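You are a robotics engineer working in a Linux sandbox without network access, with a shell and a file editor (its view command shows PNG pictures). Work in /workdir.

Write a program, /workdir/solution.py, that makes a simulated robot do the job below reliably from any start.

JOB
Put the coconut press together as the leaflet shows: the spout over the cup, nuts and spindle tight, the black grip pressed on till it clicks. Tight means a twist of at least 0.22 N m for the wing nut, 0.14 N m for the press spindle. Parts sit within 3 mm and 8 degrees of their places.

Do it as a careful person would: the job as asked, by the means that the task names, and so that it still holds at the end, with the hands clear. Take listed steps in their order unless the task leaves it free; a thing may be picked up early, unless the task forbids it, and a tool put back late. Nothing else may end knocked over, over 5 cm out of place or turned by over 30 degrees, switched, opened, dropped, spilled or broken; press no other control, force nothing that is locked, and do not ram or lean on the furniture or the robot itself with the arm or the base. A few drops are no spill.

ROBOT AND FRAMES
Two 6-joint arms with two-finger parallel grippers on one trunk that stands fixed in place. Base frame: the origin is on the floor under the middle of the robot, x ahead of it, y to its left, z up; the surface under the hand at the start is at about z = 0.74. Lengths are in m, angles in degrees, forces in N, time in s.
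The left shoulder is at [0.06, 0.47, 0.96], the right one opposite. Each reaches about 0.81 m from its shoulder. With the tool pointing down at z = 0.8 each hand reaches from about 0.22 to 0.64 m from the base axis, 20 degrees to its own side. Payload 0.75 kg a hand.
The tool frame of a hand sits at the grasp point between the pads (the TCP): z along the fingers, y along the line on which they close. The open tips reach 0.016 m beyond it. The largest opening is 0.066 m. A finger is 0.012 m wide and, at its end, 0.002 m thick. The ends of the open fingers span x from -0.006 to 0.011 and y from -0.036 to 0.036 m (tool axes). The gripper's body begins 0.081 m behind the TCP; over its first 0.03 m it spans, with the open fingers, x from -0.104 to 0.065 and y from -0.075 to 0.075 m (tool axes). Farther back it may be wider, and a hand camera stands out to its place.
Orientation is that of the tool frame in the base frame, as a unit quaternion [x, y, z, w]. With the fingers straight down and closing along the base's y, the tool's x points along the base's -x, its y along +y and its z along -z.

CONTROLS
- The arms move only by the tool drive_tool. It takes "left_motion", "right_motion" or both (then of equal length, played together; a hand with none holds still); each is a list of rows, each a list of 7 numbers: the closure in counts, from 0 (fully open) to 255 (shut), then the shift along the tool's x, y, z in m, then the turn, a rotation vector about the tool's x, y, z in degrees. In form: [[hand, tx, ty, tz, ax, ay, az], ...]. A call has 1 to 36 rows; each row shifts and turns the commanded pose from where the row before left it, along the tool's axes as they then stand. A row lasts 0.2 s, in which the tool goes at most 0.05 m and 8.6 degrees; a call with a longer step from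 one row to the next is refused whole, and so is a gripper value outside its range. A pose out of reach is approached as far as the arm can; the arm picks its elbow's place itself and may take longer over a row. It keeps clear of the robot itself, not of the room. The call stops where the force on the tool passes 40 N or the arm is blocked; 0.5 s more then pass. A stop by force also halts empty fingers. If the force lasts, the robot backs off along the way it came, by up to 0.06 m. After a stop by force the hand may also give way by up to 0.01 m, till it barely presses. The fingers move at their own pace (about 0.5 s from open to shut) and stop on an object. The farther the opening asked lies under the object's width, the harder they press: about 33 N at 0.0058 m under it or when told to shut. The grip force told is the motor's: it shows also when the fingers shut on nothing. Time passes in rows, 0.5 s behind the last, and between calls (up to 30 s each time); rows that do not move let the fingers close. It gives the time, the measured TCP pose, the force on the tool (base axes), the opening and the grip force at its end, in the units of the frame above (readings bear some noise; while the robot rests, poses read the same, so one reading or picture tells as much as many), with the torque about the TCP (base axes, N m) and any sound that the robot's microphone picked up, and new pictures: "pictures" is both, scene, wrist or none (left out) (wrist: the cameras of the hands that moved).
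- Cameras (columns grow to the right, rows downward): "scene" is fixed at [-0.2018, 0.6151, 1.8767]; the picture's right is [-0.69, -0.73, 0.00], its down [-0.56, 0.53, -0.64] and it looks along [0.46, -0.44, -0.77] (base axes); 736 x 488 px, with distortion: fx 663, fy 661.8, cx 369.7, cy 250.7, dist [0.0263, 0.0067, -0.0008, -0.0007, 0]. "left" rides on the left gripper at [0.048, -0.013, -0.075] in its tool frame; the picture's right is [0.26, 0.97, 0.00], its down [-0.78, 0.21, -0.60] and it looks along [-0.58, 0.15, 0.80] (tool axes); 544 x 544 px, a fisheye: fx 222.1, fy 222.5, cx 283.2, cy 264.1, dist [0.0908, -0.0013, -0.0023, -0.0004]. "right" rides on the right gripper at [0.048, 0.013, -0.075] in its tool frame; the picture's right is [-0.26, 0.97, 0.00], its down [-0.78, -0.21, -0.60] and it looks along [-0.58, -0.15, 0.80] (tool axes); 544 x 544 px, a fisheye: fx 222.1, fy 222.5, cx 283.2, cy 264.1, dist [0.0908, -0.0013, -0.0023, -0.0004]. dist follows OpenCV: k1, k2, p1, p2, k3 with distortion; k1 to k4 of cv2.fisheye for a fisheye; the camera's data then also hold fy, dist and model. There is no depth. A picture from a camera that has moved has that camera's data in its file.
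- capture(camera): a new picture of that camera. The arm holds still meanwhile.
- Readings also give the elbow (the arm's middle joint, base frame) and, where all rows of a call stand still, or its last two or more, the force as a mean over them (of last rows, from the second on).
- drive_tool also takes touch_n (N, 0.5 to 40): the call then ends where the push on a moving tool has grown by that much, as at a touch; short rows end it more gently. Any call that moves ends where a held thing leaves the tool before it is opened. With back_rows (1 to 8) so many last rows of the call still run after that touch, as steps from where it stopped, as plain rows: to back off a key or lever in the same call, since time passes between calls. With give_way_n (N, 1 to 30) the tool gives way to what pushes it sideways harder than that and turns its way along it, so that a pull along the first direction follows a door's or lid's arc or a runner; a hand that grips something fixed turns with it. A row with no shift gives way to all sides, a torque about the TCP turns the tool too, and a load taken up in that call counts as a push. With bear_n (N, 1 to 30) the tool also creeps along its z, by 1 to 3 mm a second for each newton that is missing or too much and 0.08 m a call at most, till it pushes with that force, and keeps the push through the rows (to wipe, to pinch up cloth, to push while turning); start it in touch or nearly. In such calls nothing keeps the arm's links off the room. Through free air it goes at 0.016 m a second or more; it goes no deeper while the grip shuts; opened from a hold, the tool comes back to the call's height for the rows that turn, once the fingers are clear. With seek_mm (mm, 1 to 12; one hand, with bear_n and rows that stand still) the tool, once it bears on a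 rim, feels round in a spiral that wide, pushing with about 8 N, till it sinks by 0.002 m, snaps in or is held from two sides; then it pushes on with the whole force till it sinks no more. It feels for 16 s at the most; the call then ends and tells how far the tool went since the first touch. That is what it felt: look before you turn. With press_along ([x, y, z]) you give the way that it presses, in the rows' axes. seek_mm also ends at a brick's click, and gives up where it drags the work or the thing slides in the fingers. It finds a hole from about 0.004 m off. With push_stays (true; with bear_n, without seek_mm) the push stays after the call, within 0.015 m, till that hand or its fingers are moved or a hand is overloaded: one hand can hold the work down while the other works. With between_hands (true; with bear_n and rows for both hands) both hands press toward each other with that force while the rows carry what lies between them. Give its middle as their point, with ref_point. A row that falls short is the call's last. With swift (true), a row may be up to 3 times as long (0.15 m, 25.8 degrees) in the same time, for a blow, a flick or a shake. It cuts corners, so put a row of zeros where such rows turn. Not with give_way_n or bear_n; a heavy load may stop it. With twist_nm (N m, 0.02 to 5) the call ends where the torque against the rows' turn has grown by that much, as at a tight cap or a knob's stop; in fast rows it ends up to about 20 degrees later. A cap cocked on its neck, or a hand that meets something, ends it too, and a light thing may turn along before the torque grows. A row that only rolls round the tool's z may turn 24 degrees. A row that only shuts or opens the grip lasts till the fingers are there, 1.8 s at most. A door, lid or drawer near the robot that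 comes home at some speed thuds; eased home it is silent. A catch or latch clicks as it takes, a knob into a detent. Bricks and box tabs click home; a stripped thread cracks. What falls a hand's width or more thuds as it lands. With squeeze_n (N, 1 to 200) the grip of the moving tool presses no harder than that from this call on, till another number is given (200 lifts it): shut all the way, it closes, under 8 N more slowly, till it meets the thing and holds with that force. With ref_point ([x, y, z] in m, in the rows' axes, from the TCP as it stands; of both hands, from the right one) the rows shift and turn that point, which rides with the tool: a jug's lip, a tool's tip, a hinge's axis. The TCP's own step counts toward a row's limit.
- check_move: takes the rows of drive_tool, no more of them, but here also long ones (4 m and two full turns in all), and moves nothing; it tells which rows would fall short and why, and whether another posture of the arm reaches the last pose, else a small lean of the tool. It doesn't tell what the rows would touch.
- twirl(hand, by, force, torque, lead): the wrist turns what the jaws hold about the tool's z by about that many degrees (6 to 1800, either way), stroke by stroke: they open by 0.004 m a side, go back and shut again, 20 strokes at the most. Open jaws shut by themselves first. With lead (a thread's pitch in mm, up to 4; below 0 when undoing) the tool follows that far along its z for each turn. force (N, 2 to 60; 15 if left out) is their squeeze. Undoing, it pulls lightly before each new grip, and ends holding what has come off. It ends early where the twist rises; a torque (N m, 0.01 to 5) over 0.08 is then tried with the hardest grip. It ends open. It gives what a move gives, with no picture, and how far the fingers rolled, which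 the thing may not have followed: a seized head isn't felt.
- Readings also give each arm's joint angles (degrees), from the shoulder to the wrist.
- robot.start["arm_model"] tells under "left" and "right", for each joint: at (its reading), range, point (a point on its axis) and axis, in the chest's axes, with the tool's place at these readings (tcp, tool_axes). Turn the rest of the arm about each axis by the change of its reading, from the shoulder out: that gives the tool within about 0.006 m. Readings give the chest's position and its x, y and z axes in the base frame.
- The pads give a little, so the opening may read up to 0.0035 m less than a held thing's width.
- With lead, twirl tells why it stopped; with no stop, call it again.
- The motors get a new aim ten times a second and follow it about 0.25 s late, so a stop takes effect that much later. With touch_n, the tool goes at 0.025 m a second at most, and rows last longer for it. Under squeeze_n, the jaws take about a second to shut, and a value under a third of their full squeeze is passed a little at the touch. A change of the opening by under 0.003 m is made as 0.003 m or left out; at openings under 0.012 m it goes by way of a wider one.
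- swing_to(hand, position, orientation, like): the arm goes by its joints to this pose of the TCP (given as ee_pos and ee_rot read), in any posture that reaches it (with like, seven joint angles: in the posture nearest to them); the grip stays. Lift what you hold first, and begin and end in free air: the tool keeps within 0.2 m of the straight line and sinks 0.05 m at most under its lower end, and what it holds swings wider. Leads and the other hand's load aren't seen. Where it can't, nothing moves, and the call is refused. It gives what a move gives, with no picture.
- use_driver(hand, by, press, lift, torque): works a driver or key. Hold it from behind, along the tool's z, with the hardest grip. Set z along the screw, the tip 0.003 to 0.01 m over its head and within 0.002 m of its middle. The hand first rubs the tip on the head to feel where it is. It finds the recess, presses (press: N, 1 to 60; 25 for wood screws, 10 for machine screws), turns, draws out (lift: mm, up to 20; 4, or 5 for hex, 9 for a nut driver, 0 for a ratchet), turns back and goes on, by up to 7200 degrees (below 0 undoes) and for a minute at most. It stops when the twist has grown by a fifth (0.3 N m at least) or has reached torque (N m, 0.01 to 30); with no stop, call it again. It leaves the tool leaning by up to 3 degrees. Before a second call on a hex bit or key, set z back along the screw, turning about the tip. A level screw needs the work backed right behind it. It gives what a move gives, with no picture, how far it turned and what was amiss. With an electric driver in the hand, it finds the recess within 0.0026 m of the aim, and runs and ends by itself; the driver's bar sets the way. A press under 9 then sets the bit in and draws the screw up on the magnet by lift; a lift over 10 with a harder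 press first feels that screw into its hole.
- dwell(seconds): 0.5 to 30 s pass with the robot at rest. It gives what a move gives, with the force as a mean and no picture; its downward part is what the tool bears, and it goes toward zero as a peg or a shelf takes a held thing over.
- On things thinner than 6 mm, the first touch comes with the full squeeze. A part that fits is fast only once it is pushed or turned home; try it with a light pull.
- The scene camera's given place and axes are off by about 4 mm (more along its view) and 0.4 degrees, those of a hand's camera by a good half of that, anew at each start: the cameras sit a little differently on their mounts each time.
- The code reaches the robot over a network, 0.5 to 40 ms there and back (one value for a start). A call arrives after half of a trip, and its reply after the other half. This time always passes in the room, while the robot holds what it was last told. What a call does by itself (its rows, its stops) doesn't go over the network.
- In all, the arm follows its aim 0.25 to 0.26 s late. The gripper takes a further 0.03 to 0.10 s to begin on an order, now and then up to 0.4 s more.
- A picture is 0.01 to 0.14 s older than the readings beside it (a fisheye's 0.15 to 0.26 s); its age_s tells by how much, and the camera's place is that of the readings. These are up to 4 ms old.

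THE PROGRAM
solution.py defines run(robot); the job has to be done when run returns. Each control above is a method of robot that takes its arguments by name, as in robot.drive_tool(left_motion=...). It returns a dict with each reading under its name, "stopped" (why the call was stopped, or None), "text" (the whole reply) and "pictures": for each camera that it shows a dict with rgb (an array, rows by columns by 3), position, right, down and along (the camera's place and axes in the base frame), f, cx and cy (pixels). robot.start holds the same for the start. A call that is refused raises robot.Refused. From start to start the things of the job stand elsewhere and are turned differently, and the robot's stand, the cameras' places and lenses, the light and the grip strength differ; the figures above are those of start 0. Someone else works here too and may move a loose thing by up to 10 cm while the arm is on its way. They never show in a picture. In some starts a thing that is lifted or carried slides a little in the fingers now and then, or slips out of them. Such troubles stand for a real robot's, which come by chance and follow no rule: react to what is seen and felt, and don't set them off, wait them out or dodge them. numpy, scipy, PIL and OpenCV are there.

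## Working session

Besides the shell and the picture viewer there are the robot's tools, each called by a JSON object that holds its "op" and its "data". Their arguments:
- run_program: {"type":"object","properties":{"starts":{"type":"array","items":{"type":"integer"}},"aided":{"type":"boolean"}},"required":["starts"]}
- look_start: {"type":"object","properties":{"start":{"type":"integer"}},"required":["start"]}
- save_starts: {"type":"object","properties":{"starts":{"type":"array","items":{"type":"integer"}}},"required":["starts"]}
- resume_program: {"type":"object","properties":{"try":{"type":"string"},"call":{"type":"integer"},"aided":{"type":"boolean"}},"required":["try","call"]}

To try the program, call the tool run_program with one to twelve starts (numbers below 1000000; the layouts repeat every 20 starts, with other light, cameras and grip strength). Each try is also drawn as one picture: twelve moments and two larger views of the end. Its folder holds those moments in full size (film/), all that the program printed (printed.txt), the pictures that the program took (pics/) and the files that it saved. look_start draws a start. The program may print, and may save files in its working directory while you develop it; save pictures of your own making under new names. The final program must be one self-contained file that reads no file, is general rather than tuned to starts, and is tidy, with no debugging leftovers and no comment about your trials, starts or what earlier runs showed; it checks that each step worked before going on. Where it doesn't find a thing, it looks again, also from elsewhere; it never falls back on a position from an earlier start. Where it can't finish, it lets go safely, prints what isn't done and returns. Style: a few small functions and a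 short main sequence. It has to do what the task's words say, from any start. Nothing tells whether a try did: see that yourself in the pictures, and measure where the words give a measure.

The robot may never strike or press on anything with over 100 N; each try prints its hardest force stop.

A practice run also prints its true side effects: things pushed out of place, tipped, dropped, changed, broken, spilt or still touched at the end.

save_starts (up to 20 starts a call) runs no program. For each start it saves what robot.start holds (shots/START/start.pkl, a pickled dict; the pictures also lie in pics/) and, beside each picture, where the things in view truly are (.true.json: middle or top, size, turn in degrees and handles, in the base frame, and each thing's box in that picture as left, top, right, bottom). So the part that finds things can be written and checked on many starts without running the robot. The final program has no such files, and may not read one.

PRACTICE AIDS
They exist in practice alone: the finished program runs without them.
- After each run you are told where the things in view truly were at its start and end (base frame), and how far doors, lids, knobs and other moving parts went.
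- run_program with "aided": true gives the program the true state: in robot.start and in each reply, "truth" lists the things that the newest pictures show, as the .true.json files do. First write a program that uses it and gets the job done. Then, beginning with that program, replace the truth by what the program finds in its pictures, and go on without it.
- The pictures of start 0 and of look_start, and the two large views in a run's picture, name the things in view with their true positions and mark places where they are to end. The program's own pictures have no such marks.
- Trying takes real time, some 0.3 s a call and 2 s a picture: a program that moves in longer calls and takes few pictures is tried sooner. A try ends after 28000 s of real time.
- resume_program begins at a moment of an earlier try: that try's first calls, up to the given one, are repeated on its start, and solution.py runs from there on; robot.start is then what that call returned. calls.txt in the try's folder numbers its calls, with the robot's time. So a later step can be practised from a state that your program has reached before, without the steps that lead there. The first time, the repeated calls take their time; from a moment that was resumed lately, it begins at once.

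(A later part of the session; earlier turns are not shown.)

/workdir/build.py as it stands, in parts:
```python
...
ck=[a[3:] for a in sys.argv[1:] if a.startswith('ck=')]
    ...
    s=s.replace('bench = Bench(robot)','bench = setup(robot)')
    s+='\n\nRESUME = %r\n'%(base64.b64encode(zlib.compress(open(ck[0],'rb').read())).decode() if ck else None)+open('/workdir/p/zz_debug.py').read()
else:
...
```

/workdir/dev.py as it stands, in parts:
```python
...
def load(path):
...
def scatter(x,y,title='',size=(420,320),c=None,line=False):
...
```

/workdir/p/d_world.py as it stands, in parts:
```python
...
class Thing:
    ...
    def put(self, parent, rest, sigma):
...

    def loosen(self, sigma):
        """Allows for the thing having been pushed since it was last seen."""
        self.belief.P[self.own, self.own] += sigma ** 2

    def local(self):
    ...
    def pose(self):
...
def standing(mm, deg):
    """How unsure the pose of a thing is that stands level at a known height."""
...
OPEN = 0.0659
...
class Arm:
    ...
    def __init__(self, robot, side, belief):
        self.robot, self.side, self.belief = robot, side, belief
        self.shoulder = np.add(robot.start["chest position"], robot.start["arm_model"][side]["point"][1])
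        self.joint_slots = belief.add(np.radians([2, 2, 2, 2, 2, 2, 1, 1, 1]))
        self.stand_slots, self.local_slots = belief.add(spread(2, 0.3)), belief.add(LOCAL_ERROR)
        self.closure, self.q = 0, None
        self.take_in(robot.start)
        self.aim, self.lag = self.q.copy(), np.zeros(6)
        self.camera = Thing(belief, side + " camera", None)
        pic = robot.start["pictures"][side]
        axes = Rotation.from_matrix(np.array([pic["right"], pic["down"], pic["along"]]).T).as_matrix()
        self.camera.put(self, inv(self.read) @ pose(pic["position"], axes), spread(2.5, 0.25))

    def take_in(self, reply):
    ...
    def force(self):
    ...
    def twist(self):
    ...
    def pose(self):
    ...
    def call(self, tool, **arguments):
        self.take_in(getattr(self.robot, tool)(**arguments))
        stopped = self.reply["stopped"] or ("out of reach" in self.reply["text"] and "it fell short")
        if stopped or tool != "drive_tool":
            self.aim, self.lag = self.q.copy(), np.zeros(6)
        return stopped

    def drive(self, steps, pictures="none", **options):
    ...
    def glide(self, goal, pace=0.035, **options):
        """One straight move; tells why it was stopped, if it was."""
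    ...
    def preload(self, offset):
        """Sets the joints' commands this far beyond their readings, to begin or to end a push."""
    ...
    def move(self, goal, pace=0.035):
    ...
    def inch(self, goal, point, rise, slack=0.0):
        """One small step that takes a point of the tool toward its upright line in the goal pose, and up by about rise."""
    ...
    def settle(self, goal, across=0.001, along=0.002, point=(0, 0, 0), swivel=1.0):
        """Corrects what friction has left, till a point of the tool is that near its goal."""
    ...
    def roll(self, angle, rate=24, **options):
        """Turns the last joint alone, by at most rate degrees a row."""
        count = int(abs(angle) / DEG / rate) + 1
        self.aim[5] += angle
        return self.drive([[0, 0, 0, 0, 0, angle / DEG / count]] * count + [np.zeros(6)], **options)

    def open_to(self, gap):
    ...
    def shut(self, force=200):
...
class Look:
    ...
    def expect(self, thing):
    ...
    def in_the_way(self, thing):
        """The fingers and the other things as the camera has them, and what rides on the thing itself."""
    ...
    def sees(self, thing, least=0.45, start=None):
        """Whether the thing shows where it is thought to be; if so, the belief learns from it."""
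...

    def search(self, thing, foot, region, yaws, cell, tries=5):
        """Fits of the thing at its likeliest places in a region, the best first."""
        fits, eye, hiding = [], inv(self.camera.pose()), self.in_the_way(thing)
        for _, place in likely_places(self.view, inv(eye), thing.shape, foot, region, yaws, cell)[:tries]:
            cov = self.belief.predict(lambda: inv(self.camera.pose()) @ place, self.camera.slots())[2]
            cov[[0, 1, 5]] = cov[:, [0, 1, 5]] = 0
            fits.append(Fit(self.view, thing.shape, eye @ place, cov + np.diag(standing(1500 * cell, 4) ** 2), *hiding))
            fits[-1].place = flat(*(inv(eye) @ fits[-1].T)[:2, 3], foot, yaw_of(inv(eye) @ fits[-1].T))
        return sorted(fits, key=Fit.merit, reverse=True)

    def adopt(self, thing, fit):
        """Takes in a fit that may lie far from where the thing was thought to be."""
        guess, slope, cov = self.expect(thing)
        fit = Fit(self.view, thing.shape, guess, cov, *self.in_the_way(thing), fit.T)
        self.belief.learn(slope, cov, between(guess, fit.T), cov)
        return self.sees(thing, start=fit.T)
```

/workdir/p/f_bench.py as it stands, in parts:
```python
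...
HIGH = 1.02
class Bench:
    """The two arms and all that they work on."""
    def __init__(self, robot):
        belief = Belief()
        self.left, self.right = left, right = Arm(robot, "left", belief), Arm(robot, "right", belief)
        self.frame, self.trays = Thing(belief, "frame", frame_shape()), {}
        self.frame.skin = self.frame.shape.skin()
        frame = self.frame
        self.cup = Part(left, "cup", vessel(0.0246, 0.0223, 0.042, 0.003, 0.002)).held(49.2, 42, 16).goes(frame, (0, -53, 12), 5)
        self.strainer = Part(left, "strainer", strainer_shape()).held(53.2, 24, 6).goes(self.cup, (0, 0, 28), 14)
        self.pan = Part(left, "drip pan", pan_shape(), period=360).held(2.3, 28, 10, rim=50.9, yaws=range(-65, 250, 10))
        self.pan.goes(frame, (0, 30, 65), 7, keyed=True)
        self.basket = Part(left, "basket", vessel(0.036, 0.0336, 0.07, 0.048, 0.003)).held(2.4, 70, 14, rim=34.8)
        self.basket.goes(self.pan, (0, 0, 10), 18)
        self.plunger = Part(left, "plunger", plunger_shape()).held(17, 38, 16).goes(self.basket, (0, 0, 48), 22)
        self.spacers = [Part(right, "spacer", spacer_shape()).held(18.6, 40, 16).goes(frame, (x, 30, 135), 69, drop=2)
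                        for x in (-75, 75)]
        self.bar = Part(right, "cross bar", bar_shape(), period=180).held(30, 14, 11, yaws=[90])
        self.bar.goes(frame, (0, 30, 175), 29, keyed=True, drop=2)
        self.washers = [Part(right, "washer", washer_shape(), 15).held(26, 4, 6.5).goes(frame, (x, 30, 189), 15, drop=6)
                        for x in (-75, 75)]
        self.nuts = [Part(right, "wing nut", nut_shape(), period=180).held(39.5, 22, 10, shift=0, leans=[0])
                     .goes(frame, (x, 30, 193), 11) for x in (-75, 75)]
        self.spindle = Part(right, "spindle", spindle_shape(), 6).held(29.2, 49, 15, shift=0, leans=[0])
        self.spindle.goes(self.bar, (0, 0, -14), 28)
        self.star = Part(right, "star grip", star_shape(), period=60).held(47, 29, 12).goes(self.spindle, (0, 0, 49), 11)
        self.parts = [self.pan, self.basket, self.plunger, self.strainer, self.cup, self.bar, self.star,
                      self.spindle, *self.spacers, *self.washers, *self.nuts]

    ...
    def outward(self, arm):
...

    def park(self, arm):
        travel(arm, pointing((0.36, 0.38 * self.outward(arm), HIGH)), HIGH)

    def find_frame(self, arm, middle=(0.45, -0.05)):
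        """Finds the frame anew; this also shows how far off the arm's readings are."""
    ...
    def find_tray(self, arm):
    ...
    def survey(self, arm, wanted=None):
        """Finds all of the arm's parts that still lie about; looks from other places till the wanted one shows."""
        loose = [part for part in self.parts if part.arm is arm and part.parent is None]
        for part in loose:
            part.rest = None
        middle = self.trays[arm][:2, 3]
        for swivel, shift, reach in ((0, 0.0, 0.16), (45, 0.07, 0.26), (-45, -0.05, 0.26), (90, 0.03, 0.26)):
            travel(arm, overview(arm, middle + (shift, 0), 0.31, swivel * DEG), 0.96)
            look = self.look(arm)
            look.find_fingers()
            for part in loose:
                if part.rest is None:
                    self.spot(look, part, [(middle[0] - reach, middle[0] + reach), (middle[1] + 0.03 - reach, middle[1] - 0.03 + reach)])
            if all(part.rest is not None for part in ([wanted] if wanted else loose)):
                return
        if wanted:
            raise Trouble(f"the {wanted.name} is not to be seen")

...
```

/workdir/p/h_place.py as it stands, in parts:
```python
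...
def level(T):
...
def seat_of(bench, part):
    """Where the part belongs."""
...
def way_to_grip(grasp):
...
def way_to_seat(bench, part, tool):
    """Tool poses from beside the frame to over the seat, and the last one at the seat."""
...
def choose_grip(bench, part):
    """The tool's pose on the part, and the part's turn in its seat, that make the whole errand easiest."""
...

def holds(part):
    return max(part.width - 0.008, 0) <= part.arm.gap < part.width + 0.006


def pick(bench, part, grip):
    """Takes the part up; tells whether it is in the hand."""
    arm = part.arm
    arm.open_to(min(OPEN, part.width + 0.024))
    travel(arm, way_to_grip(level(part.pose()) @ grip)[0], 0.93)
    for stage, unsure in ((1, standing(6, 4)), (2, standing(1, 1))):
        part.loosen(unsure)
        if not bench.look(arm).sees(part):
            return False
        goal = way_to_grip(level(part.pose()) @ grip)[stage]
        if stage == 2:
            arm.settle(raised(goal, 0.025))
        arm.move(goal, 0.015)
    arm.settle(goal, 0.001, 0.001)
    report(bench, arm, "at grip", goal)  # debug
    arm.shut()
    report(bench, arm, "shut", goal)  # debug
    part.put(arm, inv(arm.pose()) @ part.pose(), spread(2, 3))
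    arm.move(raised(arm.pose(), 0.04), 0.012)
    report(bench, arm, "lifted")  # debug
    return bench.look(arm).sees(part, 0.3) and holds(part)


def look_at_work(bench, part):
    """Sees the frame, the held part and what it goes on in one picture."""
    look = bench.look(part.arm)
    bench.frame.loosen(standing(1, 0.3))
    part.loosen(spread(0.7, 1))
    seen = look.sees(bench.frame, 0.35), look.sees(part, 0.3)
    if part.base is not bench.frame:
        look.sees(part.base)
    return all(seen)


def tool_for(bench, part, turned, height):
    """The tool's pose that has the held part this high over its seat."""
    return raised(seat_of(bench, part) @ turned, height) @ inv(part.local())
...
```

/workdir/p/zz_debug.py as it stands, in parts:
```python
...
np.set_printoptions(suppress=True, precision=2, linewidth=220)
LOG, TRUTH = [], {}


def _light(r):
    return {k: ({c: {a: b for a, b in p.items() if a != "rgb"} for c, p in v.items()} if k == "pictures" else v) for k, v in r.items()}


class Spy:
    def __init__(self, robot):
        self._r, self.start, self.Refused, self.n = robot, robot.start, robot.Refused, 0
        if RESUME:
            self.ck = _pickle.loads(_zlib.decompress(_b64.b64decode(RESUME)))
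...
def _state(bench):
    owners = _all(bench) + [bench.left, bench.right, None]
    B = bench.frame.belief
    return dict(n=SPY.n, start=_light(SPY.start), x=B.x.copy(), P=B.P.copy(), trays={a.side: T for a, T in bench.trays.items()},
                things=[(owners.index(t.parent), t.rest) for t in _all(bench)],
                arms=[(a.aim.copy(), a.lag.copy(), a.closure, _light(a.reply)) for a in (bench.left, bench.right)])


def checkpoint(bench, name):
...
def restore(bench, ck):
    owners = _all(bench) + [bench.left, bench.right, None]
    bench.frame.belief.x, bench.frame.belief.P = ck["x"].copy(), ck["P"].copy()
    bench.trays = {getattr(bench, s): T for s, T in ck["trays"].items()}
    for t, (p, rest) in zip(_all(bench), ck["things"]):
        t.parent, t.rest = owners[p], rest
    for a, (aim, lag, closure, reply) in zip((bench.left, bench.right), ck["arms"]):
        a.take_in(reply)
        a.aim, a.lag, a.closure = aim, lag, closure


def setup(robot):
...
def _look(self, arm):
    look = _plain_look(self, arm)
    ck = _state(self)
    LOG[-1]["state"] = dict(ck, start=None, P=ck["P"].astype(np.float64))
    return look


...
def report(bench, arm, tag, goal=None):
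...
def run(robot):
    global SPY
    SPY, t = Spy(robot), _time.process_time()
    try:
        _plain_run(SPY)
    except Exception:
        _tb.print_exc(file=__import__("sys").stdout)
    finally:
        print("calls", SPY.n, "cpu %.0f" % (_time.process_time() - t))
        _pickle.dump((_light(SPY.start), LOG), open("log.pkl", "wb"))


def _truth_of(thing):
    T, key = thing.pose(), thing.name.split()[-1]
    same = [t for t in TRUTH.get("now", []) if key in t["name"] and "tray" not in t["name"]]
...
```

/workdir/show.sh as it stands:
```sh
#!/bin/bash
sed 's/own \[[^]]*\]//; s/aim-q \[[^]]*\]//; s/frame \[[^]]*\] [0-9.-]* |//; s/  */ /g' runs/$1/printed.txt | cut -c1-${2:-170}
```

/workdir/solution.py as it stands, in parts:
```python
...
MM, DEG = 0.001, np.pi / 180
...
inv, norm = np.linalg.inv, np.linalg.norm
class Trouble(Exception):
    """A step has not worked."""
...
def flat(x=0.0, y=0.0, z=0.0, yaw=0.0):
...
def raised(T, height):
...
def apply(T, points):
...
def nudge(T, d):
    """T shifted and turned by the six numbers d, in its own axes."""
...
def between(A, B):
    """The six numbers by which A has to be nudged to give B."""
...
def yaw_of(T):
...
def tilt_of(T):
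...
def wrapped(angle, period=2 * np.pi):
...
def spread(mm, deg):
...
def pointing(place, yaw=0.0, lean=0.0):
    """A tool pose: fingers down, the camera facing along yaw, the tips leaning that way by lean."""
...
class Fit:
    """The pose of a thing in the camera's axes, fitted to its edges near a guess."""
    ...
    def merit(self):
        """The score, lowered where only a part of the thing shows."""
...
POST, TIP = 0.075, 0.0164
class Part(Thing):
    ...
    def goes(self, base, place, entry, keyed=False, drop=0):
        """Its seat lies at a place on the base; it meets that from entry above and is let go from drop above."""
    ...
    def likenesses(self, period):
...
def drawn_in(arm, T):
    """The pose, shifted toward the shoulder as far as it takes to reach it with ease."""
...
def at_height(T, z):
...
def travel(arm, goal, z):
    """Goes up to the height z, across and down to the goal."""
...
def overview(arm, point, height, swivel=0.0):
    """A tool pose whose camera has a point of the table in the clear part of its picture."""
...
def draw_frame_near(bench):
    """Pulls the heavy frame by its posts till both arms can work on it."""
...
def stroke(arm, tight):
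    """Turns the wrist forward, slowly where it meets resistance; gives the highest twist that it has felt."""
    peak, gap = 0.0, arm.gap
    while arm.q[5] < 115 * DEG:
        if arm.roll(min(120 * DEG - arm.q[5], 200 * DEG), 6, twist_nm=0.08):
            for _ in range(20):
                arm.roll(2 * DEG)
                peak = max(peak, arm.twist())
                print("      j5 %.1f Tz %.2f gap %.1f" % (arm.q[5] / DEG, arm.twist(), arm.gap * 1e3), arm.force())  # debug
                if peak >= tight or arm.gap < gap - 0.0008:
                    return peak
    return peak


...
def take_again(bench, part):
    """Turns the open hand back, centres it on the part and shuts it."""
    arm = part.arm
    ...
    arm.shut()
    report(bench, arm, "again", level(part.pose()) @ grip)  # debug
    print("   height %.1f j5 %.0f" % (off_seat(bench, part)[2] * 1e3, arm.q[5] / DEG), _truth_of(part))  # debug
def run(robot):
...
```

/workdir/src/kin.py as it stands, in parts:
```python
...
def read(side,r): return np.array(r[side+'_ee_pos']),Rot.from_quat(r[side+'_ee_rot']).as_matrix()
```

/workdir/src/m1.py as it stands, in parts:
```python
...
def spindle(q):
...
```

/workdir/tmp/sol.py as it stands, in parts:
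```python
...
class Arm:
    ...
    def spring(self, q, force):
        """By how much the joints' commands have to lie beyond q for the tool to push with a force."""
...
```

View /workdir/runs/023_start3/film.png

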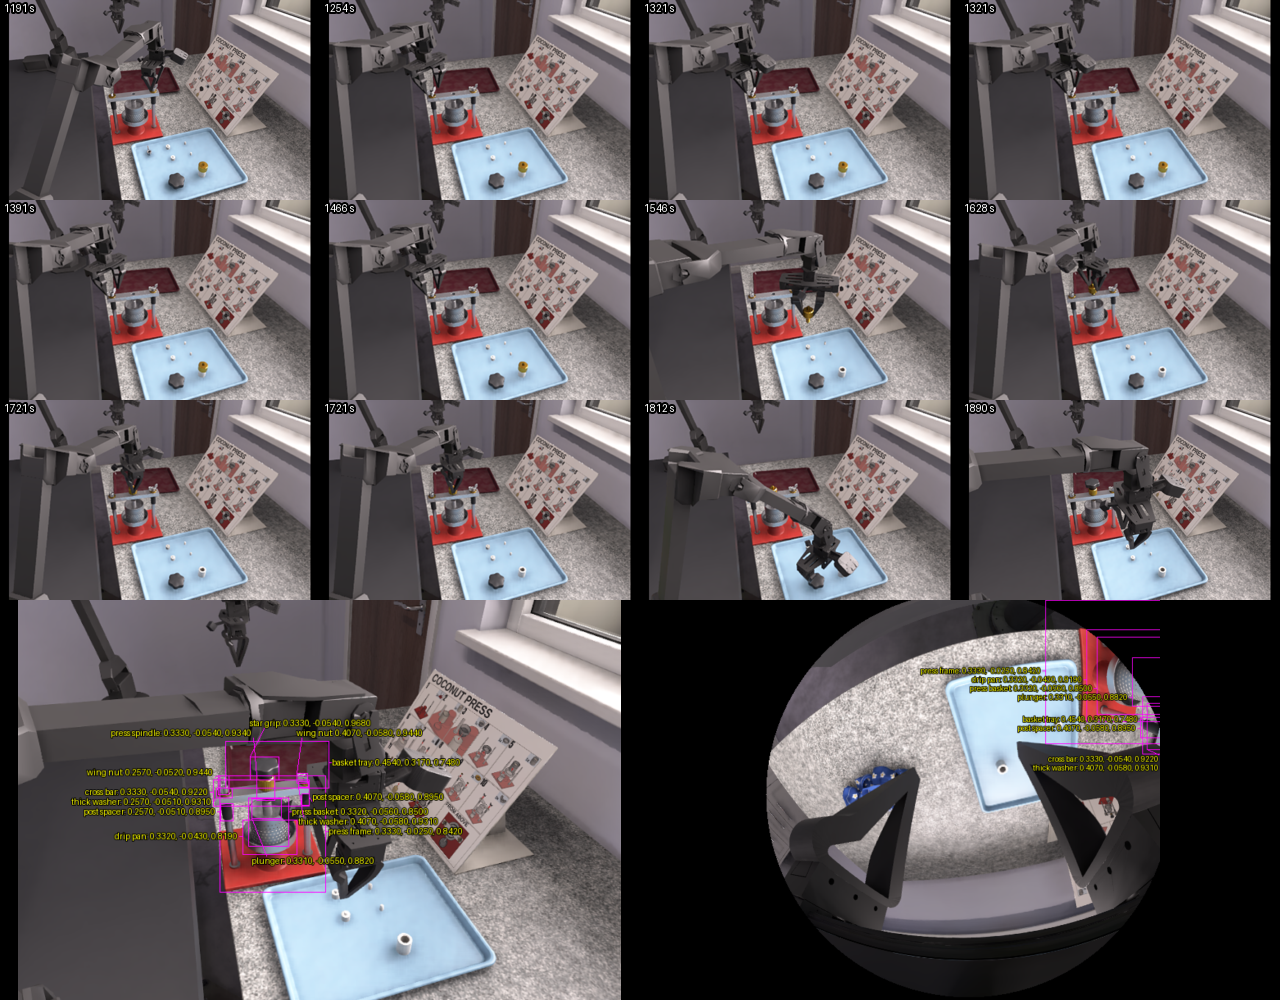

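```bash
cd /workdir
for r in 016_start0 016_start3; do ./show.sh $r 150 | grep -E "^PART|shut:|lifted|left at|down|entered|hover" | cut -c1-110; done; python3 - <<'E'
import pickle,glob
for f in sorted(glob.glob('runs/0[012]*/log.pkl')):
    try: s,L=pickle.load(open(f,'rb'))
    except: continue
    for side in ('left','right'):
        g=sorted({round(e['reply'][side+'_finger_gap']*1e3,1) for e in L if e['reply'][side+'_finger_gap']<.006})
        if g: print(f,side,g)
E
```

```text
PART cup
#58 shut: tcp [342.57 242.39 785.08] gap 48.1 F [ 1.4 -0.4 8.5] T [0.03 0.04 0.02] miss [-0.31 0.55 -0.46] [-0
#59 lifted: tcp [340.56 243.82 823.12] gap 48.1 F [ 0.2 0.3 -2. ] T [-0.06 -0.05 0. ] 
 hover [-0.05 0.1 7.87] tilt 0.1
 entered [-0.09 0. -0.12] tilt 0.4
 left at [-0.01 -0.3 -1. ] tilt 0.5
PART strainer
#89 shut: tcp [352.09 359.4 777.1 ] gap 52.9 F [-0.1 -0.3 3.5] T [-0.02 0.02 0. ] miss [ 0.56 -0.55 -0.34] [ 0
#90 lifted: tcp [351.28 359.79 817. ] gap 52.9 F [-0.3 0.3 -1.5] T [-0.02 -0.13 0.01] 
 hover [ 0.43 0.12 17.11] tilt 0.3
 entered [-0.69 1.55 7.97] tilt 0.5
 left at [-0.93 0.01 0.3 ] tilt 0.4
PART drip pan
#128 shut: tcp [489.6 392.25 777.64] gap 1.4 F [-2.1 2. 0.5] T [0. 0.03 0.03] miss [ 0. -0.07 -0.02] [ 0.31 -0
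#129 lifted: tcp [487.52 393.82 812.68] gap 1.4 F [ 0. 0.3 -4.1] T [ 0.04 0. -0.06] 
 hover [0.48 0.3 9.15] tilt 0.2
 entered [-0.34 -0.07 -0.52] tilt 0.4
 left at [-0.46 -0.1 -0.66] tilt 0.1
PART basket
#166 shut: tcp [583.65 252.57 814.92] gap 1.9 F [-1.9 0.9 3.8] T [-0.09 -0.16 -0.02] miss [-0.62 -0.22 0.04] [
#167 lifted: tcp [581.24 253.18 842.57] gap 1.9 F [ 0.9 -0.5 -3.8] T [ 0.01 -0.16 0.02] 
 hover [ 0.24 0.64 19.75] tilt 0.3
 entered [-0.79 1.62 8.6 ] tilt 0.7
 left at [-0.49 -0.56 1.05] tilt 0.1
PART plunger
#211 shut: tcp [449.84 236.44 780.04] gap 16.7 F [-2.1 1.1 3.8] T [-0.02 -0.06 0. ] miss [ 0.75 0.45 -0.13] [0
#212 lifted: tcp [449.4 235.53 815. ] gap 16.7 F [ 0.7 -0.1 -2.8] T [-0.08 -0.07 -0.06] 
 hover [ 0.57 0.06 24.53] tilt 0.1
 entered [-0.33 0.72 9.11] tilt 1.4
 left at [ 0.13 -0.24 0.3 ] tilt 1.5
PART spacer
#262 shut: tcp [ 482.14 -238.63 783.32] gap 18.6 F [-1.1 -0.5 -0.5] T [ 0.02 -0.04 0.05] miss [ 0.67 0.45 -0.0
#263 lifted: tcp [ 480.11 -240.15 818.34] gap 18.6 F [ 0.8 0.5 -1.7] T [ 0.03 -0.08 0.05] 
 hover [-0.01 0.55 72.84] tilt 0.3
 entered [ 0.36 0.18 61.11] tilt 0.3
 left at [-0.36 0. -0.96] tilt 0.5
PART spacer
#300 shut: tcp [ 483.67 -293.96 783.44] gap 18.6 F [-0.2 -0.3 5. ] T [ 0. 0.07 -0.01] miss [0.45 0.35 0.08] [ 
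#301 lifted: tcp [ 482.93 -293.74 819.33] gap 18.6 F [ 0.5 -1.1 -2.1] T [ 0.02 -0.06 0.04] 
 hover [-0.07 0.06 71.43] tilt 0.2
 entered [ 0. -0.67 57.3 ] tilt 0.6
 left at [ 0.55 -0.61 1.11] tilt 1.6
PART cross bar
#335 shut: tcp [ 558.85 -317.71 762.76] gap 29.4 F [ 0.3 -1.2 7.4] T [-0.27 0.22 -0.02] miss [0.46 0.2 0.41] [
#336 lifted: tcp [ 555.35 -318.49 794.2 ] gap 29.4 F [ 1. -0.1 -3.7] T [ 0.02 -0.1 0.02] 
 hover [ 0.04 0.53 31.55] tilt 0.1
 entered [-0.49 0.8 21.53] tilt 0.3
 left at [ 1.01 -0.15 -0.32] tilt 0.3
PART washer
#377 shut: tcp [ 413.4 -290.74 768.71] gap 25.7 F [ 0.8 -0.1 0.1] T [-0.03 0.03 0.02] miss [0.56 0.95 0.03] [-
#378 lifted: tcp [ 411.65 -291.36 806.09] gap 25.7 F [-0.2 0.6 -2. ] T [ 0.05 -0.08 -0.01] 
 hover [-0. 0.45 18.35] tilt 0.6
 entered [-0.28 -1.16 7.73] tilt 0.9
 left at [ 0.9 -0.35 -2.21] tilt 1.9
PART washer
#408 shut: tcp [ 409.83 -242.47 767.66] gap 25.7 F [0. 0. 2.6] T [-0.01 -0.06 0. ] miss [-0.87 -0.02 -1.18] [0
#409 lifted: tcp [ 408.72 -243.24 805.54] gap 25.7 F [ 0.5 -0.6 -2.8] T [ 0.07 -0.09 0.02] 
 hover [ 0.37 -0.24 17.13] tilt 0.2
 entered [-0.37 -0.39 6.49] tilt 1.1
 left at [-0.56 0.09 -0.54] tilt 0.9
#450 shut: tcp [ 336.87 -247.09 771.01] gap 38.9 F [-0.9 -0.9 1.1] T [-0.06 0.04 0.03] miss [-0.41 -0.29 -0.58
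#451 lifted: tcp [ 336.09 -248.99 809.09] gap 38.9 F [-0.1 0.8 -2.4] T [ 0.03 -0.08 0. ] 
PART cup
#61 shut: tcp [346.01 257.67 785.57] gap 48.0 F [ 0.4 -0.5 4. ] T [-0.06 0.01 -0.01] miss [-0.03 -0.16 0.19] [
#62 lifted: tcp [345.63 259.46 824.33] gap 48.0 F [-0.1 -0.5 -2. ] T [-0.06 -0.05 0.04] 
 hover [-0.32 -0.37 8.54] tilt 0.4
 entered [ 0.32 -0.27 -0.84] tilt 0.4
 left at [ 0.29 -0.07 -0.99] tilt 0.7
PART strainer
#103 shut: tcp [367.68 370.01 776.89] gap 52.6 F [-1.1 0. 0.7] T [0.01 0.06 0. ] miss [-0.69 -0.1 -0.55] [ 0.1
#104 lifted: tcp [366.71 372.04 815.87] gap 52.6 F [ 0. -0.6 -2.3] T [-0.05 -0.07 0.01] 
 hover [-0.48 0.28 15.96] tilt 0.4
 entered [-0.53 0.19 6.62] tilt 0.5
 left at [ 0.24 -0.58 0.34] tilt 0.5
PART drip pan
#152 shut: tcp [501.96 331.71 776.92] gap 1.6 F [0. 0.1 3.4] T [ 0.1 0.03 -0.03] miss [-0.56 -0.82 -0.7 ] [ 0.
#153 lifted: tcp [498.64 334.49 810.02] gap 1.6 F [ 0.8 -0.1 -3.4] T [-0.06 0.01 0.04] 
 hover [0.4 0.24 8.69] tilt 0.2
 entered [ 0.05 -0.62 -0.67] tilt 0.5
 left at [ 0.05 -0.47 -0.34] tilt 0.0
PART basket
#192 shut: tcp [539.4 262.86 814.08] gap 2.8 F [-1.5 0. -0.4] T [ 0.05 -0.03 -0.02] miss [ 0.3 -0.57 -1.32] [-
#193 lifted: tcp [536.62 263.36 844.22] gap 2.8 F [ 1.9 0.6 -4.1] T [ 0.07 -0.03 -0.01] 
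 hover [-0.49 1.73 19.41] tilt 0.5
 entered [-0.57 0.61 9.53] tilt 0.6
 left at [ 0.22 -0.34 0.98] tilt 0.2
PART plunger
#238 shut: tcp [450.07 240.88 780.08] gap 16.8 F [ 1.1 -0.7 6.2] T [0. 0.19 0.06] miss [ 0.97 -0.12 -0.95] [-0
#239 lifted: tcp [448.09 241.48 816.63] gap 16.8 F [-0.6 -0.7 -3. ] T [-0.04 -0.1 -0.02] 
 hover [ 0.33 -0.32 26.55] tilt 0.1
 entered [0.17 1.26 9.42] tilt 0.5
 left at [-0.49 0.92 0.31] tilt 0.8
PART spacer
#293 shut: tcp [ 501.07 -184.65 782.69] gap 18.6 F [-1.3 -1.1 -0.1] T [-0.03 -0.02 0.02] miss [-0.25 0.36 -0.7
#294 lifted: tcp [ 500.32 -184.64 818.17] gap 18.6 F [-0.3 0.2 -2.2] T [ 0.06 -0.05 -0.08] 
 hover [-0.24 -1.18 68.24] tilt 0.3
 entered [ 0.18 -0.17 60.25] tilt 0.9
 left at [0. 0. 0.] tilt 0.0
PART spacer
#337 shut: tcp [ 499.47 -239.41 781.22] gap 18.6 F [-2.6 -1.2 2. ] T [ 0.01 -0.03 0.01] miss [-1.01 -1.65 -2.1
#338 lifted: tcp [ 498.64 -240.11 815.12] gap 18.6 F [ 0. 0. -2.8] T [ 0.1 -0.06 -0.04] 
 hover [-0.22 0.35 70.73] tilt 0.2
 entered [-0.06 -0.18 59.63] tilt 0.8
 left at [-0. 0. 0.] tilt 0.0
PART cross bar
#375 shut: tcp [ 576.14 -266.14 761.9 ] gap 29.6 F [4.3 1.6 1.7] T [-0.24 0.18 0.01] miss [ 0.94 0.86 -0.44] [
#376 lifted: tcp [ 571.18 -268.47 791.04] gap 29.6 F [ 1.1 -0.6 -3.8] T [ 0.06 -0.07 0. ] 
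 hover [-0.15 -0.34 30.61] tilt 0.3
 entered [-0.16 -0.47 22.49] tilt 0.5
 left at [ 0.58 0.31 -0.51] tilt 0.6
PART washer
#408 shut: tcp [ 430.04 -242.16 768.34] gap 25.8 F [-0.4 -1.1 3.3] T [ 0.04 -0.09 -0.02] miss [-0.16 0.79 -0.2
#409 lifted: tcp [ 429.48 -243.81 805.3 ] gap 25.8 F [ 1.4 0.7 -1.3] T [ 0.05 -0.04 -0.01] 
 hover [ 0.5 -0. 18.83] tilt 0.2
 entered [-0.56 0.43 8.28] tilt 0.4
 left at [-0.33 0.27 -0.38] tilt 1.6
PART washer
#444 shut: tcp [ 427.19 -185.29 769.49] gap 25.8 F [-0.6 -0.9 0.1] T [ 0.04 -0.04 -0.02] miss [0.44 0.09 0.51]
#445 lifted: tcp [ 427.49 -185.93 806.13] gap 25.8 F [-0.5 -0.6 -1.3] T [ 0.12 -0.04 -0.03] 
 hover [ 0.33 0.04 16.93] tilt 0.2
 entered [-0.5 -0.58 8.53] tilt 2.5
 left at [-0. 0. 0.] tilt 0.0
#477 shut: tcp [ 354.96 -262.83 772.02] gap 38.8 F [ 0.3 -0.1 6.1] T [-0.06 -0.01 0.02] miss [0.77 0.03 0.62] 
#478 lifted: tcp [ 355.15 -262.44 811.08] gap 38.8 F [ 0.4 -0.2 -2. ] T [ 0.03 -0.05 -0.01] Traceback (most recent call last):
  File "<stdin>", line 6, in <module>
TypeError: string indices must be integers, not 'str'
```

```bash
cd /workdir && cp -r p tmp/p_ctx5 && python3 - <<'E'
f='/workdir/p/d_world.py'; s=open(f).read()
s=s.replace('''    def loosen(self, sigma):
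        """Allows for the thing having been pushed since it was last seen."""
        self.belief.P[self.own, self.own] += sigma ** 2
''','''    def scatter(self, sigma, about=None):
        """The covariance of shifts and turns by sigma, in its own axes or in those of a pose on its parent."""
        L = self.local()
        about = L if about is None else about
        J = np.stack([between(L, nudge(about, d) @ inv(about) @ L) for d in 1e-6 * np.eye(6)], 1) / 1e-6 * sigma
        return J @ J.T

    def loosen(self, sigma, about=None):
        """Allows for the thing having been pushed since it was last seen."""
        self.belief.P[np.ix_(self.own, self.own)] += self.scatter(sigma, about)
''')
s=s.replace('''    def search(self, thing, foot''','''    def tracks(self, thing, slight, far, least, about=None):
        """Sees a thing that has moved slightly since the last look or, if that fits much better, by far more."""
        thing.loosen(slight, about)
        (guess, _, cov), hiding = self.expect(thing), self.in_the_way(thing)
        near, wide = (Fit(self.view, thing.shape, guess, cov + more, *hiding) for more in (0, thing.scatter(far, about)))
        if wide.merit() < max(least, near.merit()) + 0.08:
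            return self.sees(thing, least, near.T)
        print("   JUMP", thing.name, "%.2f -> %.2f" % (near.score, wide.score), between(guess, wide.T) / spread(1, 1))  # debug
        thing.loosen(far, about)
        return self.adopt(thing, wide, least)

    def search(self, thing, foot''')
s=s.replace("def adopt(self, thing, fit):","def adopt(self, thing, fit, least=0.45):").replace("return self.sees(thing, start=fit.T)","return self.sees(thing, least, fit.T)")
s=s.replace('''        self.closure, self.q = 0, None
''','''        self.closure, self.heard = 0, ""
''')
s=s.replace('''        self.take_in(getattr(self.robot, tool)(**arguments))
''','''        self.take_in(getattr(self.robot, tool)(**arguments))
        self.heard += self.reply.get("heard", "")
''')
s=s.replace('''        count = int(abs(angle) / DEG / rate) + 1
''','''        count = int(abs(angle) / DEG / rate) + 1
''')
open(f,'w').write(s)

f='/workdir/p/f_bench.py'; s=open(f).read()
s=s.replace('.goes(frame, (x, 30, 193), 11) for','.goes(frame, (x, 30, 193), 11.5, drop=8) for')
s=s.replace('self.spindle.goes(self.bar, (0, 0, -14), 28)','self.spindle.goes(self.bar, (0, 0, -11), 25, drop=11)')
s=s.replace('.goes(self.spindle, (0, 0, 49), 11)','.goes(self.spindle, (0, 0, 49), 11, drop=2)')
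s=s.replace('''    def park(self, arm):
        travel(arm, pointing((0.36, 0.38 * self.outward(arm), HIGH)), HIGH)
''','''    def go(self, arm, goal, z=0.93):
        """Travels to a pose at the height z or, where the way passes near the posts, high over them."""
        way = apply(inv(self.frame.pose()), np.linspace(arm.pose()[:3, 3], goal[:3, 3], 30))
        near = np.hypot(np.maximum(0, abs(way[:, 0]) - POST), way[:, 1] - 0.03).min() < 0.1
        travel(arm, goal, HIGH + 0.02 if near else z)

    def park(self, arm):
        travel(arm, pointing((0.36, 0.38 * self.outward(arm), HIGH)), HIGH)
''')
s=s.replace("travel(arm, overview(arm, middle + (shift, 0), 0.31, swivel * DEG), 0.96)","self.go(arm, overview(arm, middle + (shift, 0), 0.31, swivel * DEG), 0.96)")
open(f,'w').write(s)

f='/workdir/p/h_place.py'; s=open(f).read()
s=s[:s.index('def holds(part)')]+'''def holds(part):
    return max(part.width - 0.004, 0.0005) < part.arm.gap < part.width + 0.006


def see_frame(bench, look):
    return look.tracks(bench.frame, standing(1, 0.3), standing(10, 4), 0.35)


def see_held(part, look):
    """Sees how the part lies in the fingers, where it may have slid."""
    pinch, slide = pose(Z * (TIP - part.depth / 2)), np.array([1, 0.3, 1, 0.3, 1, 0.3])
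    if not (holds(part) and look.tracks(part, spread(0.8, 1.5) * slide, spread(5, 12) * slide, 0.3, pinch)):
        raise Trouble(f"the {part.name} is not in the hand as it should be")


def pick(bench, part, grip):
    """Takes the part up."""
    arm = part.arm
    arm.open_to(min(OPEN, part.width + 0.024))
    bench.go(arm, way_to_grip(level(part.pose()) @ grip)[0])
    for stage, unsure in ((1, standing(6, 4)), (2, standing(1, 1))):
        part.loosen(unsure)
        if not bench.look(arm).sees(part, 0.4):
            raise Trouble(f"the {part.name} is no longer where it was")
        goal = way_to_grip(level(part.pose()) @ grip)[stage]
        if stage == 2:
            arm.settle(raised(goal, 0.025))
        arm.move(goal, 0.015)
    arm.settle(goal, 0.001, 0.001)
    arm.shut()
    report(bench, arm, "shut", goal)  # debug
    if part.parent is None:
        part.source = level(part.pose())
    part.put(arm, inv(arm.pose()) @ part.pose(), spread(1.5, 2))
    if holds(part):
        arm.move(raised(arm.pose(), 0.04), 0.012)
    see_held(part, bench.look(arm))


def look_at_work(bench, part):
    """Sees the frame, the held part and what it goes on in one picture."""
    look = bench.look(part.arm)
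    see_held(part, look)
    seen = see_frame(bench, look)
    if part.base is not bench.frame:
        seen |= look.sees(part.base)
    return seen


def tool_for(bench, part, turned, height):
    """The tool's pose that has the held part this high over its seat."""
    return raised(seat_of(bench, part) @ turned, height) @ inv(part.local())


def off_seat(bench, part):
    return part.pose()[:3, 3] - seat_of(bench, part)[:3, 3]


def bring(bench, part, turned):
    """Carries the held part to over its seat."""
    arm = part.arm
    beside = way_to_seat(bench, part, tool_for(bench, part, turned, 0))[0]
    bench.go(arm, beside, beside[2, 3])
    look_at_work(bench, part)
    arm.move(way_to_seat(bench, part, tool_for(bench, part, turned, 0))[1], 0.02)


def hover(bench, part, turned):
    """Sets the held part just over the mouth of its seat."""
    arm = part.arm
    if not look_at_work(bench, part):
        raise Trouble("the frame is no longer where it was")
    arm.move(tool_for(bench, part, turned, part.entry + 0.004), 0.01)
    look_at_work(bench, part)
    arm.settle(tool_for(bench, part, turned, part.entry + 0.003), 0.0006, 0.0015, part.local()[:3, 3], 0.35 if part.keyed else 2)
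    print("   hover", off_seat(bench, part) * 1e3, "tilt %.1f" % (tilt_of(part.pose()) / DEG))  # debug


def sink(bench, part, turned, height, push=6):
    """Feels the held part down toward a height over its seat, pushing about so hard at most."""
    arm, balked = part.arm, 0
    free = np.clip(arm.force()[2], -2, 2)
    for _ in range(30):
        left, pushing = off_seat(bench, part)[2] - height, arm.force()[2] > free + push
        print("      sink", off_seat(bench, part) * 1e3, arm.force())  # debug
        balked += pushing
        if left < 0.001 or balked > 3:
            return
        arm.inch(tool_for(bench, part, turned, height + left), part.local()[:3, 3], 0 if pushing else -min(left, 0.0025))


def is_down(bench, part, height):
    """Whether a new picture shows the held part upright at this height over its seat."""
    look_at_work(bench, part)
    print("   down to %.1f:" % (height * 1e3), off_seat(bench, part) * 1e3, "tilt %.1f" % (tilt_of(part.pose()) / DEG), _truth_of(part))  # debug
    return off_seat(bench, part)[2] < height + min(0.003, (part.entry - height) / 2) and tilt_of(part.pose()) < 4 * DEG


def insert(bench, part, turned):
    """Brings the held part from over its seat down to where it is let go or made fast."""
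    arm, entered = part.arm, max(part.drop, part.entry - 0.007)
    for _ in range(4):
        hover(bench, part, turned)
        sink(bench, part, turned, entered)
        if is_down(bench, part, entered):
            if entered == part.drop:
                return
            if off_seat(bench, part)[2] > part.drop + 0.008:
                arm.glide(tool_for(bench, part, turned, part.drop + 0.004), 0.006, touch_n=12)
            sink(bench, part, turned, part.drop)
            if is_down(bench, part, part.drop):
                return
        print("   RETRY insert")  # debug
        arm.move(raised(arm.pose(), part.entry + 0.012 - off_seat(bench, part)[2]), 0.008)
    raise Trouble(f"the {part.name} does not go into its place")


def withdraw(bench, part):
    """Lifts the open hand off a part, makes sure that this sits in its place, and goes aside."""
    arm, frame = part.arm, bench.frame
    beside, over, _ = way_to_seat(bench, part, raised(arm.pose(), -part.drop))
    arm.move(raised(over, 0.005), 0.012)
    look = bench.look(arm)
    see_frame(bench, look)
    seen = look.tracks(part, spread(1, 0.5), np.array([0.003, 0.003, 0.006, 0.1, 0.1, 0.1]), 0.25)
    print("   left at", off_seat(bench, part) * 1e3, "tilt %.1f" % (tilt_of(part.pose()) / DEG), seen, _truth_of(part))  # debug
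    arm.move(beside, 0.02)
    askew = part.keyed and abs(wrapped(yaw_of(part.local()), part.period)) > 5 * DEG
    if not seen or askew or norm(off_seat(bench, part)) > 0.0035 or tilt_of(part.pose()) > 6 * DEG:
        print("   NOT SEATED")  # debug
    part.put(frame, level(part.local()), standing(0.7, 1))


def let_go(bench, part, turned):
    part.arm.open_to(min(OPEN, part.width + 0.012))
    part.put(bench.frame, inv(bench.frame.pose()) @ seat_of(bench, part) @ turned, spread(1, 1))
    withdraw(bench, part)


def free_hand(bench, part):
    """Ends a failed errand: what the hand still holds is put back where it was taken from."""
    arm = part.arm
    if part.parent is arm and holds(part):
        arm.move(raised(arm.pose(), max(0.02, part.entry + 0.015 - off_seat(bench, part)[2]) * (arm.pose()[2, 3] < HIGH)), 0.01)
        goal = part.source @ inv(part.local())
        bench.go(arm, raised(goal, 0.04))
        arm.settle(raised(goal, 0.03))
        arm.glide(goal, 0.005, touch_n=8)
    arm.open_to(min(OPEN, max(arm.gap, part.width + 0.012)))
    arm.move(drawn_in(arm, raised(arm.pose(), 0.04)), 0.012)
    part.parent = part.rest = None


def bring_to_seat(bench, part):
    """Fetches a part and inserts it, starting over where it is moved or slips away; gives its turn in the seat."""
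    print("PART", part.name)  # debug
    for _ in range(5):
        if part.rest is None:
            bench.survey(part.arm, part)
        grip, turned = choose_grip(bench, part)
        try:
            pick(bench, part, grip)
            bring(bench, part, turned)
            checkpoint(bench, part.name + " brought")  # debug
            insert(bench, part, turned)
            return turned
        except Trouble as trouble:
            print(f"Starting over: {trouble}")
            free_hand(bench, part)
    raise Trouble(f"the {part.name} could not be put in its place")


def put_on(bench, part):
    let_go(bench, part, bring_to_seat(bench, part))
    checkpoint(bench, part.name)  # debug
'''
open(f,'w').write(s)
E
cat > p/i_screw.py <<'E'
from h_place import *
# ---------------------------------------------------------------- screwing and pressing

FRICTION = 0.06


def stroke(arm, aim):
    """Turns the wrist forward, slowly where it meets resistance, till the twist is at aim; gives the highest twist."""
    peak, gap = 0.0, arm.gap
    while arm.q[5] < 115 * DEG:
        if arm.roll(min(120 * DEG - arm.q[5], 200 * DEG), 6, twist_nm=0.08):
            for _ in range(20):
                arm.roll(2 * DEG)
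                peak = max(peak, arm.twist())
                print("      j5 %.1f Tz %.2f gap %.1f" % (arm.q[5] / DEG, arm.twist(), arm.gap * 1e3), arm.force())  # debug
                if peak >= aim or arm.gap < gap - 0.0008:
                    return peak
    return peak


def take_again(bench, part):
    """Turns the open hand back, centres it on the part that stands on its thread, and shuts it."""
    arm = part.arm
    arm.roll(-(part.period or arm.q[5] + 150 * DEG))
    look = bench.look(arm)
    see_frame(bench, look)
    look.tracks(part, standing(0, 3), np.array([0, 0, 0.002, 0, 0, 0.4]), 0.3)
    grip = min((T @ part.grips[0] for T in part.likenesses(part.period or DEG)),
               key=lambda grip: norm(between(arm.pose(), part.pose() @ grip)[3:]))
    arm.settle(level(part.pose()) @ grip, 0.0007, 0.002, (0, 0, 0.008), 2)
    arm.shut()
    report(bench, arm, "again", level(part.pose()) @ grip)  # debug
    print("   height %.1f j5 %.0f" % (off_seat(bench, part)[2] * 1e3, arm.q[5] / DEG), _truth_of(part))  # debug


def screw_on(bench, part, pitch, tight):
    """Starts a part on its thread and turns it, stroke by stroke, till the twist is well over tight."""
    arm, frame = part.arm, bench.frame
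    turned = bring_to_seat(bench, part)
    sink(bench, part, turned, 0, 4)
    height, yaw = off_seat(bench, part)[2], yaw_of(part.pose()) + arm.q[5]
    arm.roll(min(0, -30 * DEG - arm.q[5]), 12)
    for _ in range(24):
        start = arm.q[5]
        peak = stroke(arm, tight + 2 * FRICTION)
        report(bench, arm, "stroke peak %.2f" % peak)  # debug
        seat, height = seat_of(bench, part), max(0, height - pitch * (arm.q[5] - start) / (2 * np.pi))
        part.put(frame, inv(frame.pose()) @ flat(*seat[:2, 3], seat[2, 3] + height, yaw - arm.q[5]), standing(0.2, 3) + Z @ np.eye(3, 6) * 0.0007)
        arm.open_to(part.width + 0.013)
        if peak > tight + 1.5 * FRICTION:
            withdraw(bench, part)
            checkpoint(bench, part.name)  # debug
            return
        take_again(bench, part)
        height, yaw = off_seat(bench, part)[2], yaw_of(part.pose()) + arm.q[5]
    raise Trouble(f"the {part.name} does not get tight")


def press_on(bench, part):
    """Sets a part on its seat and pushes harder and harder till it clicks."""
    arm = part.arm
    turned = bring_to_seat(bench, part)
    for _ in range(3):
        sink(bench, part, turned, -0.003, 4)
        slack, arm.heard = arm.aim - arm.q, ""
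        for push in range(2, 26, 2):
            arm.preload(slack + arm.spring(arm.q, -push * Z))
            arm.drive([np.zeros(6)] * 3)
            report(bench, arm, "push %d" % push)  # debug
            clicked = "snap" in arm.heard or "click" in arm.heard
            if clicked or arm.force()[2] > 33 or arm.reply["stopped"]:
                break
        arm.preload(slack)
        if clicked:
            return let_go(bench, part, turned)
        arm.move(raised(arm.pose(), part.entry + 0.01), 0.008)
        insert(bench, part, turned)
    raise Trouble(f"the {part.name} does not click")


E
cat > p/y_main.py <<'E'
from i_screw import *
# ---------------------------------------------------------------- the job

def set_up_frame(bench):
    for arm in (bench.left, bench.right):
        arm.move(drawn_in(arm, at_height(arm.pose(), HIGH + 0.01)))
    bench.find_tray(bench.left)
    bench.find_frame(bench.right)
    bench.find_tray(bench.right)
    draw_frame_near(bench)
    checkpoint(bench, "drawn")  # debug


def load_press(bench):
    bench.park(bench.right)
    bench.find_frame(bench.left, bench.frame.pose()[:2, 3])
    bench.survey(bench.left)
    for part in (bench.cup, bench.strainer, bench.pan, bench.basket, bench.plunger):
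        put_on(bench, part)


def mount_bar(bench):
    bench.park(bench.left)
    bench.survey(bench.right)
    for part in (*bench.spacers, bench.bar, *bench.washers):
        put_on(bench, part)


def tighten_nuts(bench):
    for nut in bench.nuts:
        screw_on(bench, nut, pitch=1.25 * MM, tight=0.22)


def mount_spindle(bench):
    screw_on(bench, bench.spindle, pitch=1.75 * MM, tight=0.14)
    press_on(bench, bench.star)


def clear_hands(bench):
    for arm in (bench.left, bench.right):
        try:
            arm.open_to(min(OPEN, arm.gap + 0.012))
            bench.park(arm)
        except Trouble as trouble:
            print(f"The {arm.side} hand is not parked: {trouble}")


def run(robot):
    bench = Bench(robot)
    steps = [(set_up_frame, "frame"), (load_press, "cup, strainer, drip pan, basket, plunger"),
             (mount_bar, "spacers, cross bar, washers"), (tighten_nuts, "wing nuts"), (mount_spindle, "spindle, star grip")]
    try:
        while steps:
            steps[0][0](bench)
            steps.pop(0)
        print("The press is put together.")
    except (Trouble, robot.Refused) as trouble:
        print(f"Stopped: {trouble}. Not finished: {'; '.join(name for _, name in steps)}.")
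    clear_hands(bench)
E
python3 - <<'E'
f='/workdir/p/zz_debug.py'; s=open(f).read()
s=s.replace('''LOG, TRUTH = [], {}
''','''LOG, TRUTH = [], {}
_print, _OUT = print, []
_LOUD = ("Starting over", "Stopped", "The press", "The left", "The right", "calls", "JUDGE")


def print(*a, **k):
    text = " ".join(str(x) for x in a)
    _OUT.append(text)
    if text.startswith(_LOUD):
        _print(text[:300])
''')
s=s.replace('''        _tb.print_exc(file=__import__("sys").stdout)
    finally:
''','''        print(_tb.format_exc())
        _print(_tb.format_exc()[-400:])
    finally:
        try:
            TRUTH["end"] = SPY.capture(camera="scene").get("truth")
        except Exception:
            pass
''')
s=s.replace('''        _pickle.dump((_light(SPY.start), LOG), open("log.pkl", "wb"))
''','''        _pickle.dump((_light(SPY.start), LOG), open("log.pkl", "wb"))
        open("debug.txt", "w").write("\\n".join(_OUT) + "\\n")
''')
s=s.replace('''a.aim, a.lag, a.closure = aim, lag, closure''','''a.aim, a.lag, a.closure = aim, lag, closure
    for p, src in zip(bench.parts, ck.get("sources", [])):
        p.source = src''')
s=s.replace('''                things=[(owners''','''                sources=[getattr(p, "source", None) for p in bench.parts], things=[(owners''')
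s=s.replace('''ck["P"].astype(np.float64))''','''ck["P"].astype(np.float64))''')
open(f,'w').write(s)
E
cat > show.sh <<'E'
#!/bin/bash
f=runs/$1/debug.txt; [ -f $f ] || f=runs/$1/printed.txt
sed 's/own \[[^]]*\]//; s/aim-q \[[^]]*\]//; s/frame \[[^]]*\] [0-9.-]* |//; s/  */ /g' $f | cut -c1-${2:-170}
E
python3 build.py debug && python3 -c "import ast;ast.parse(open('/workdir/solution.py').read())"
```

```text
1687 lines
```

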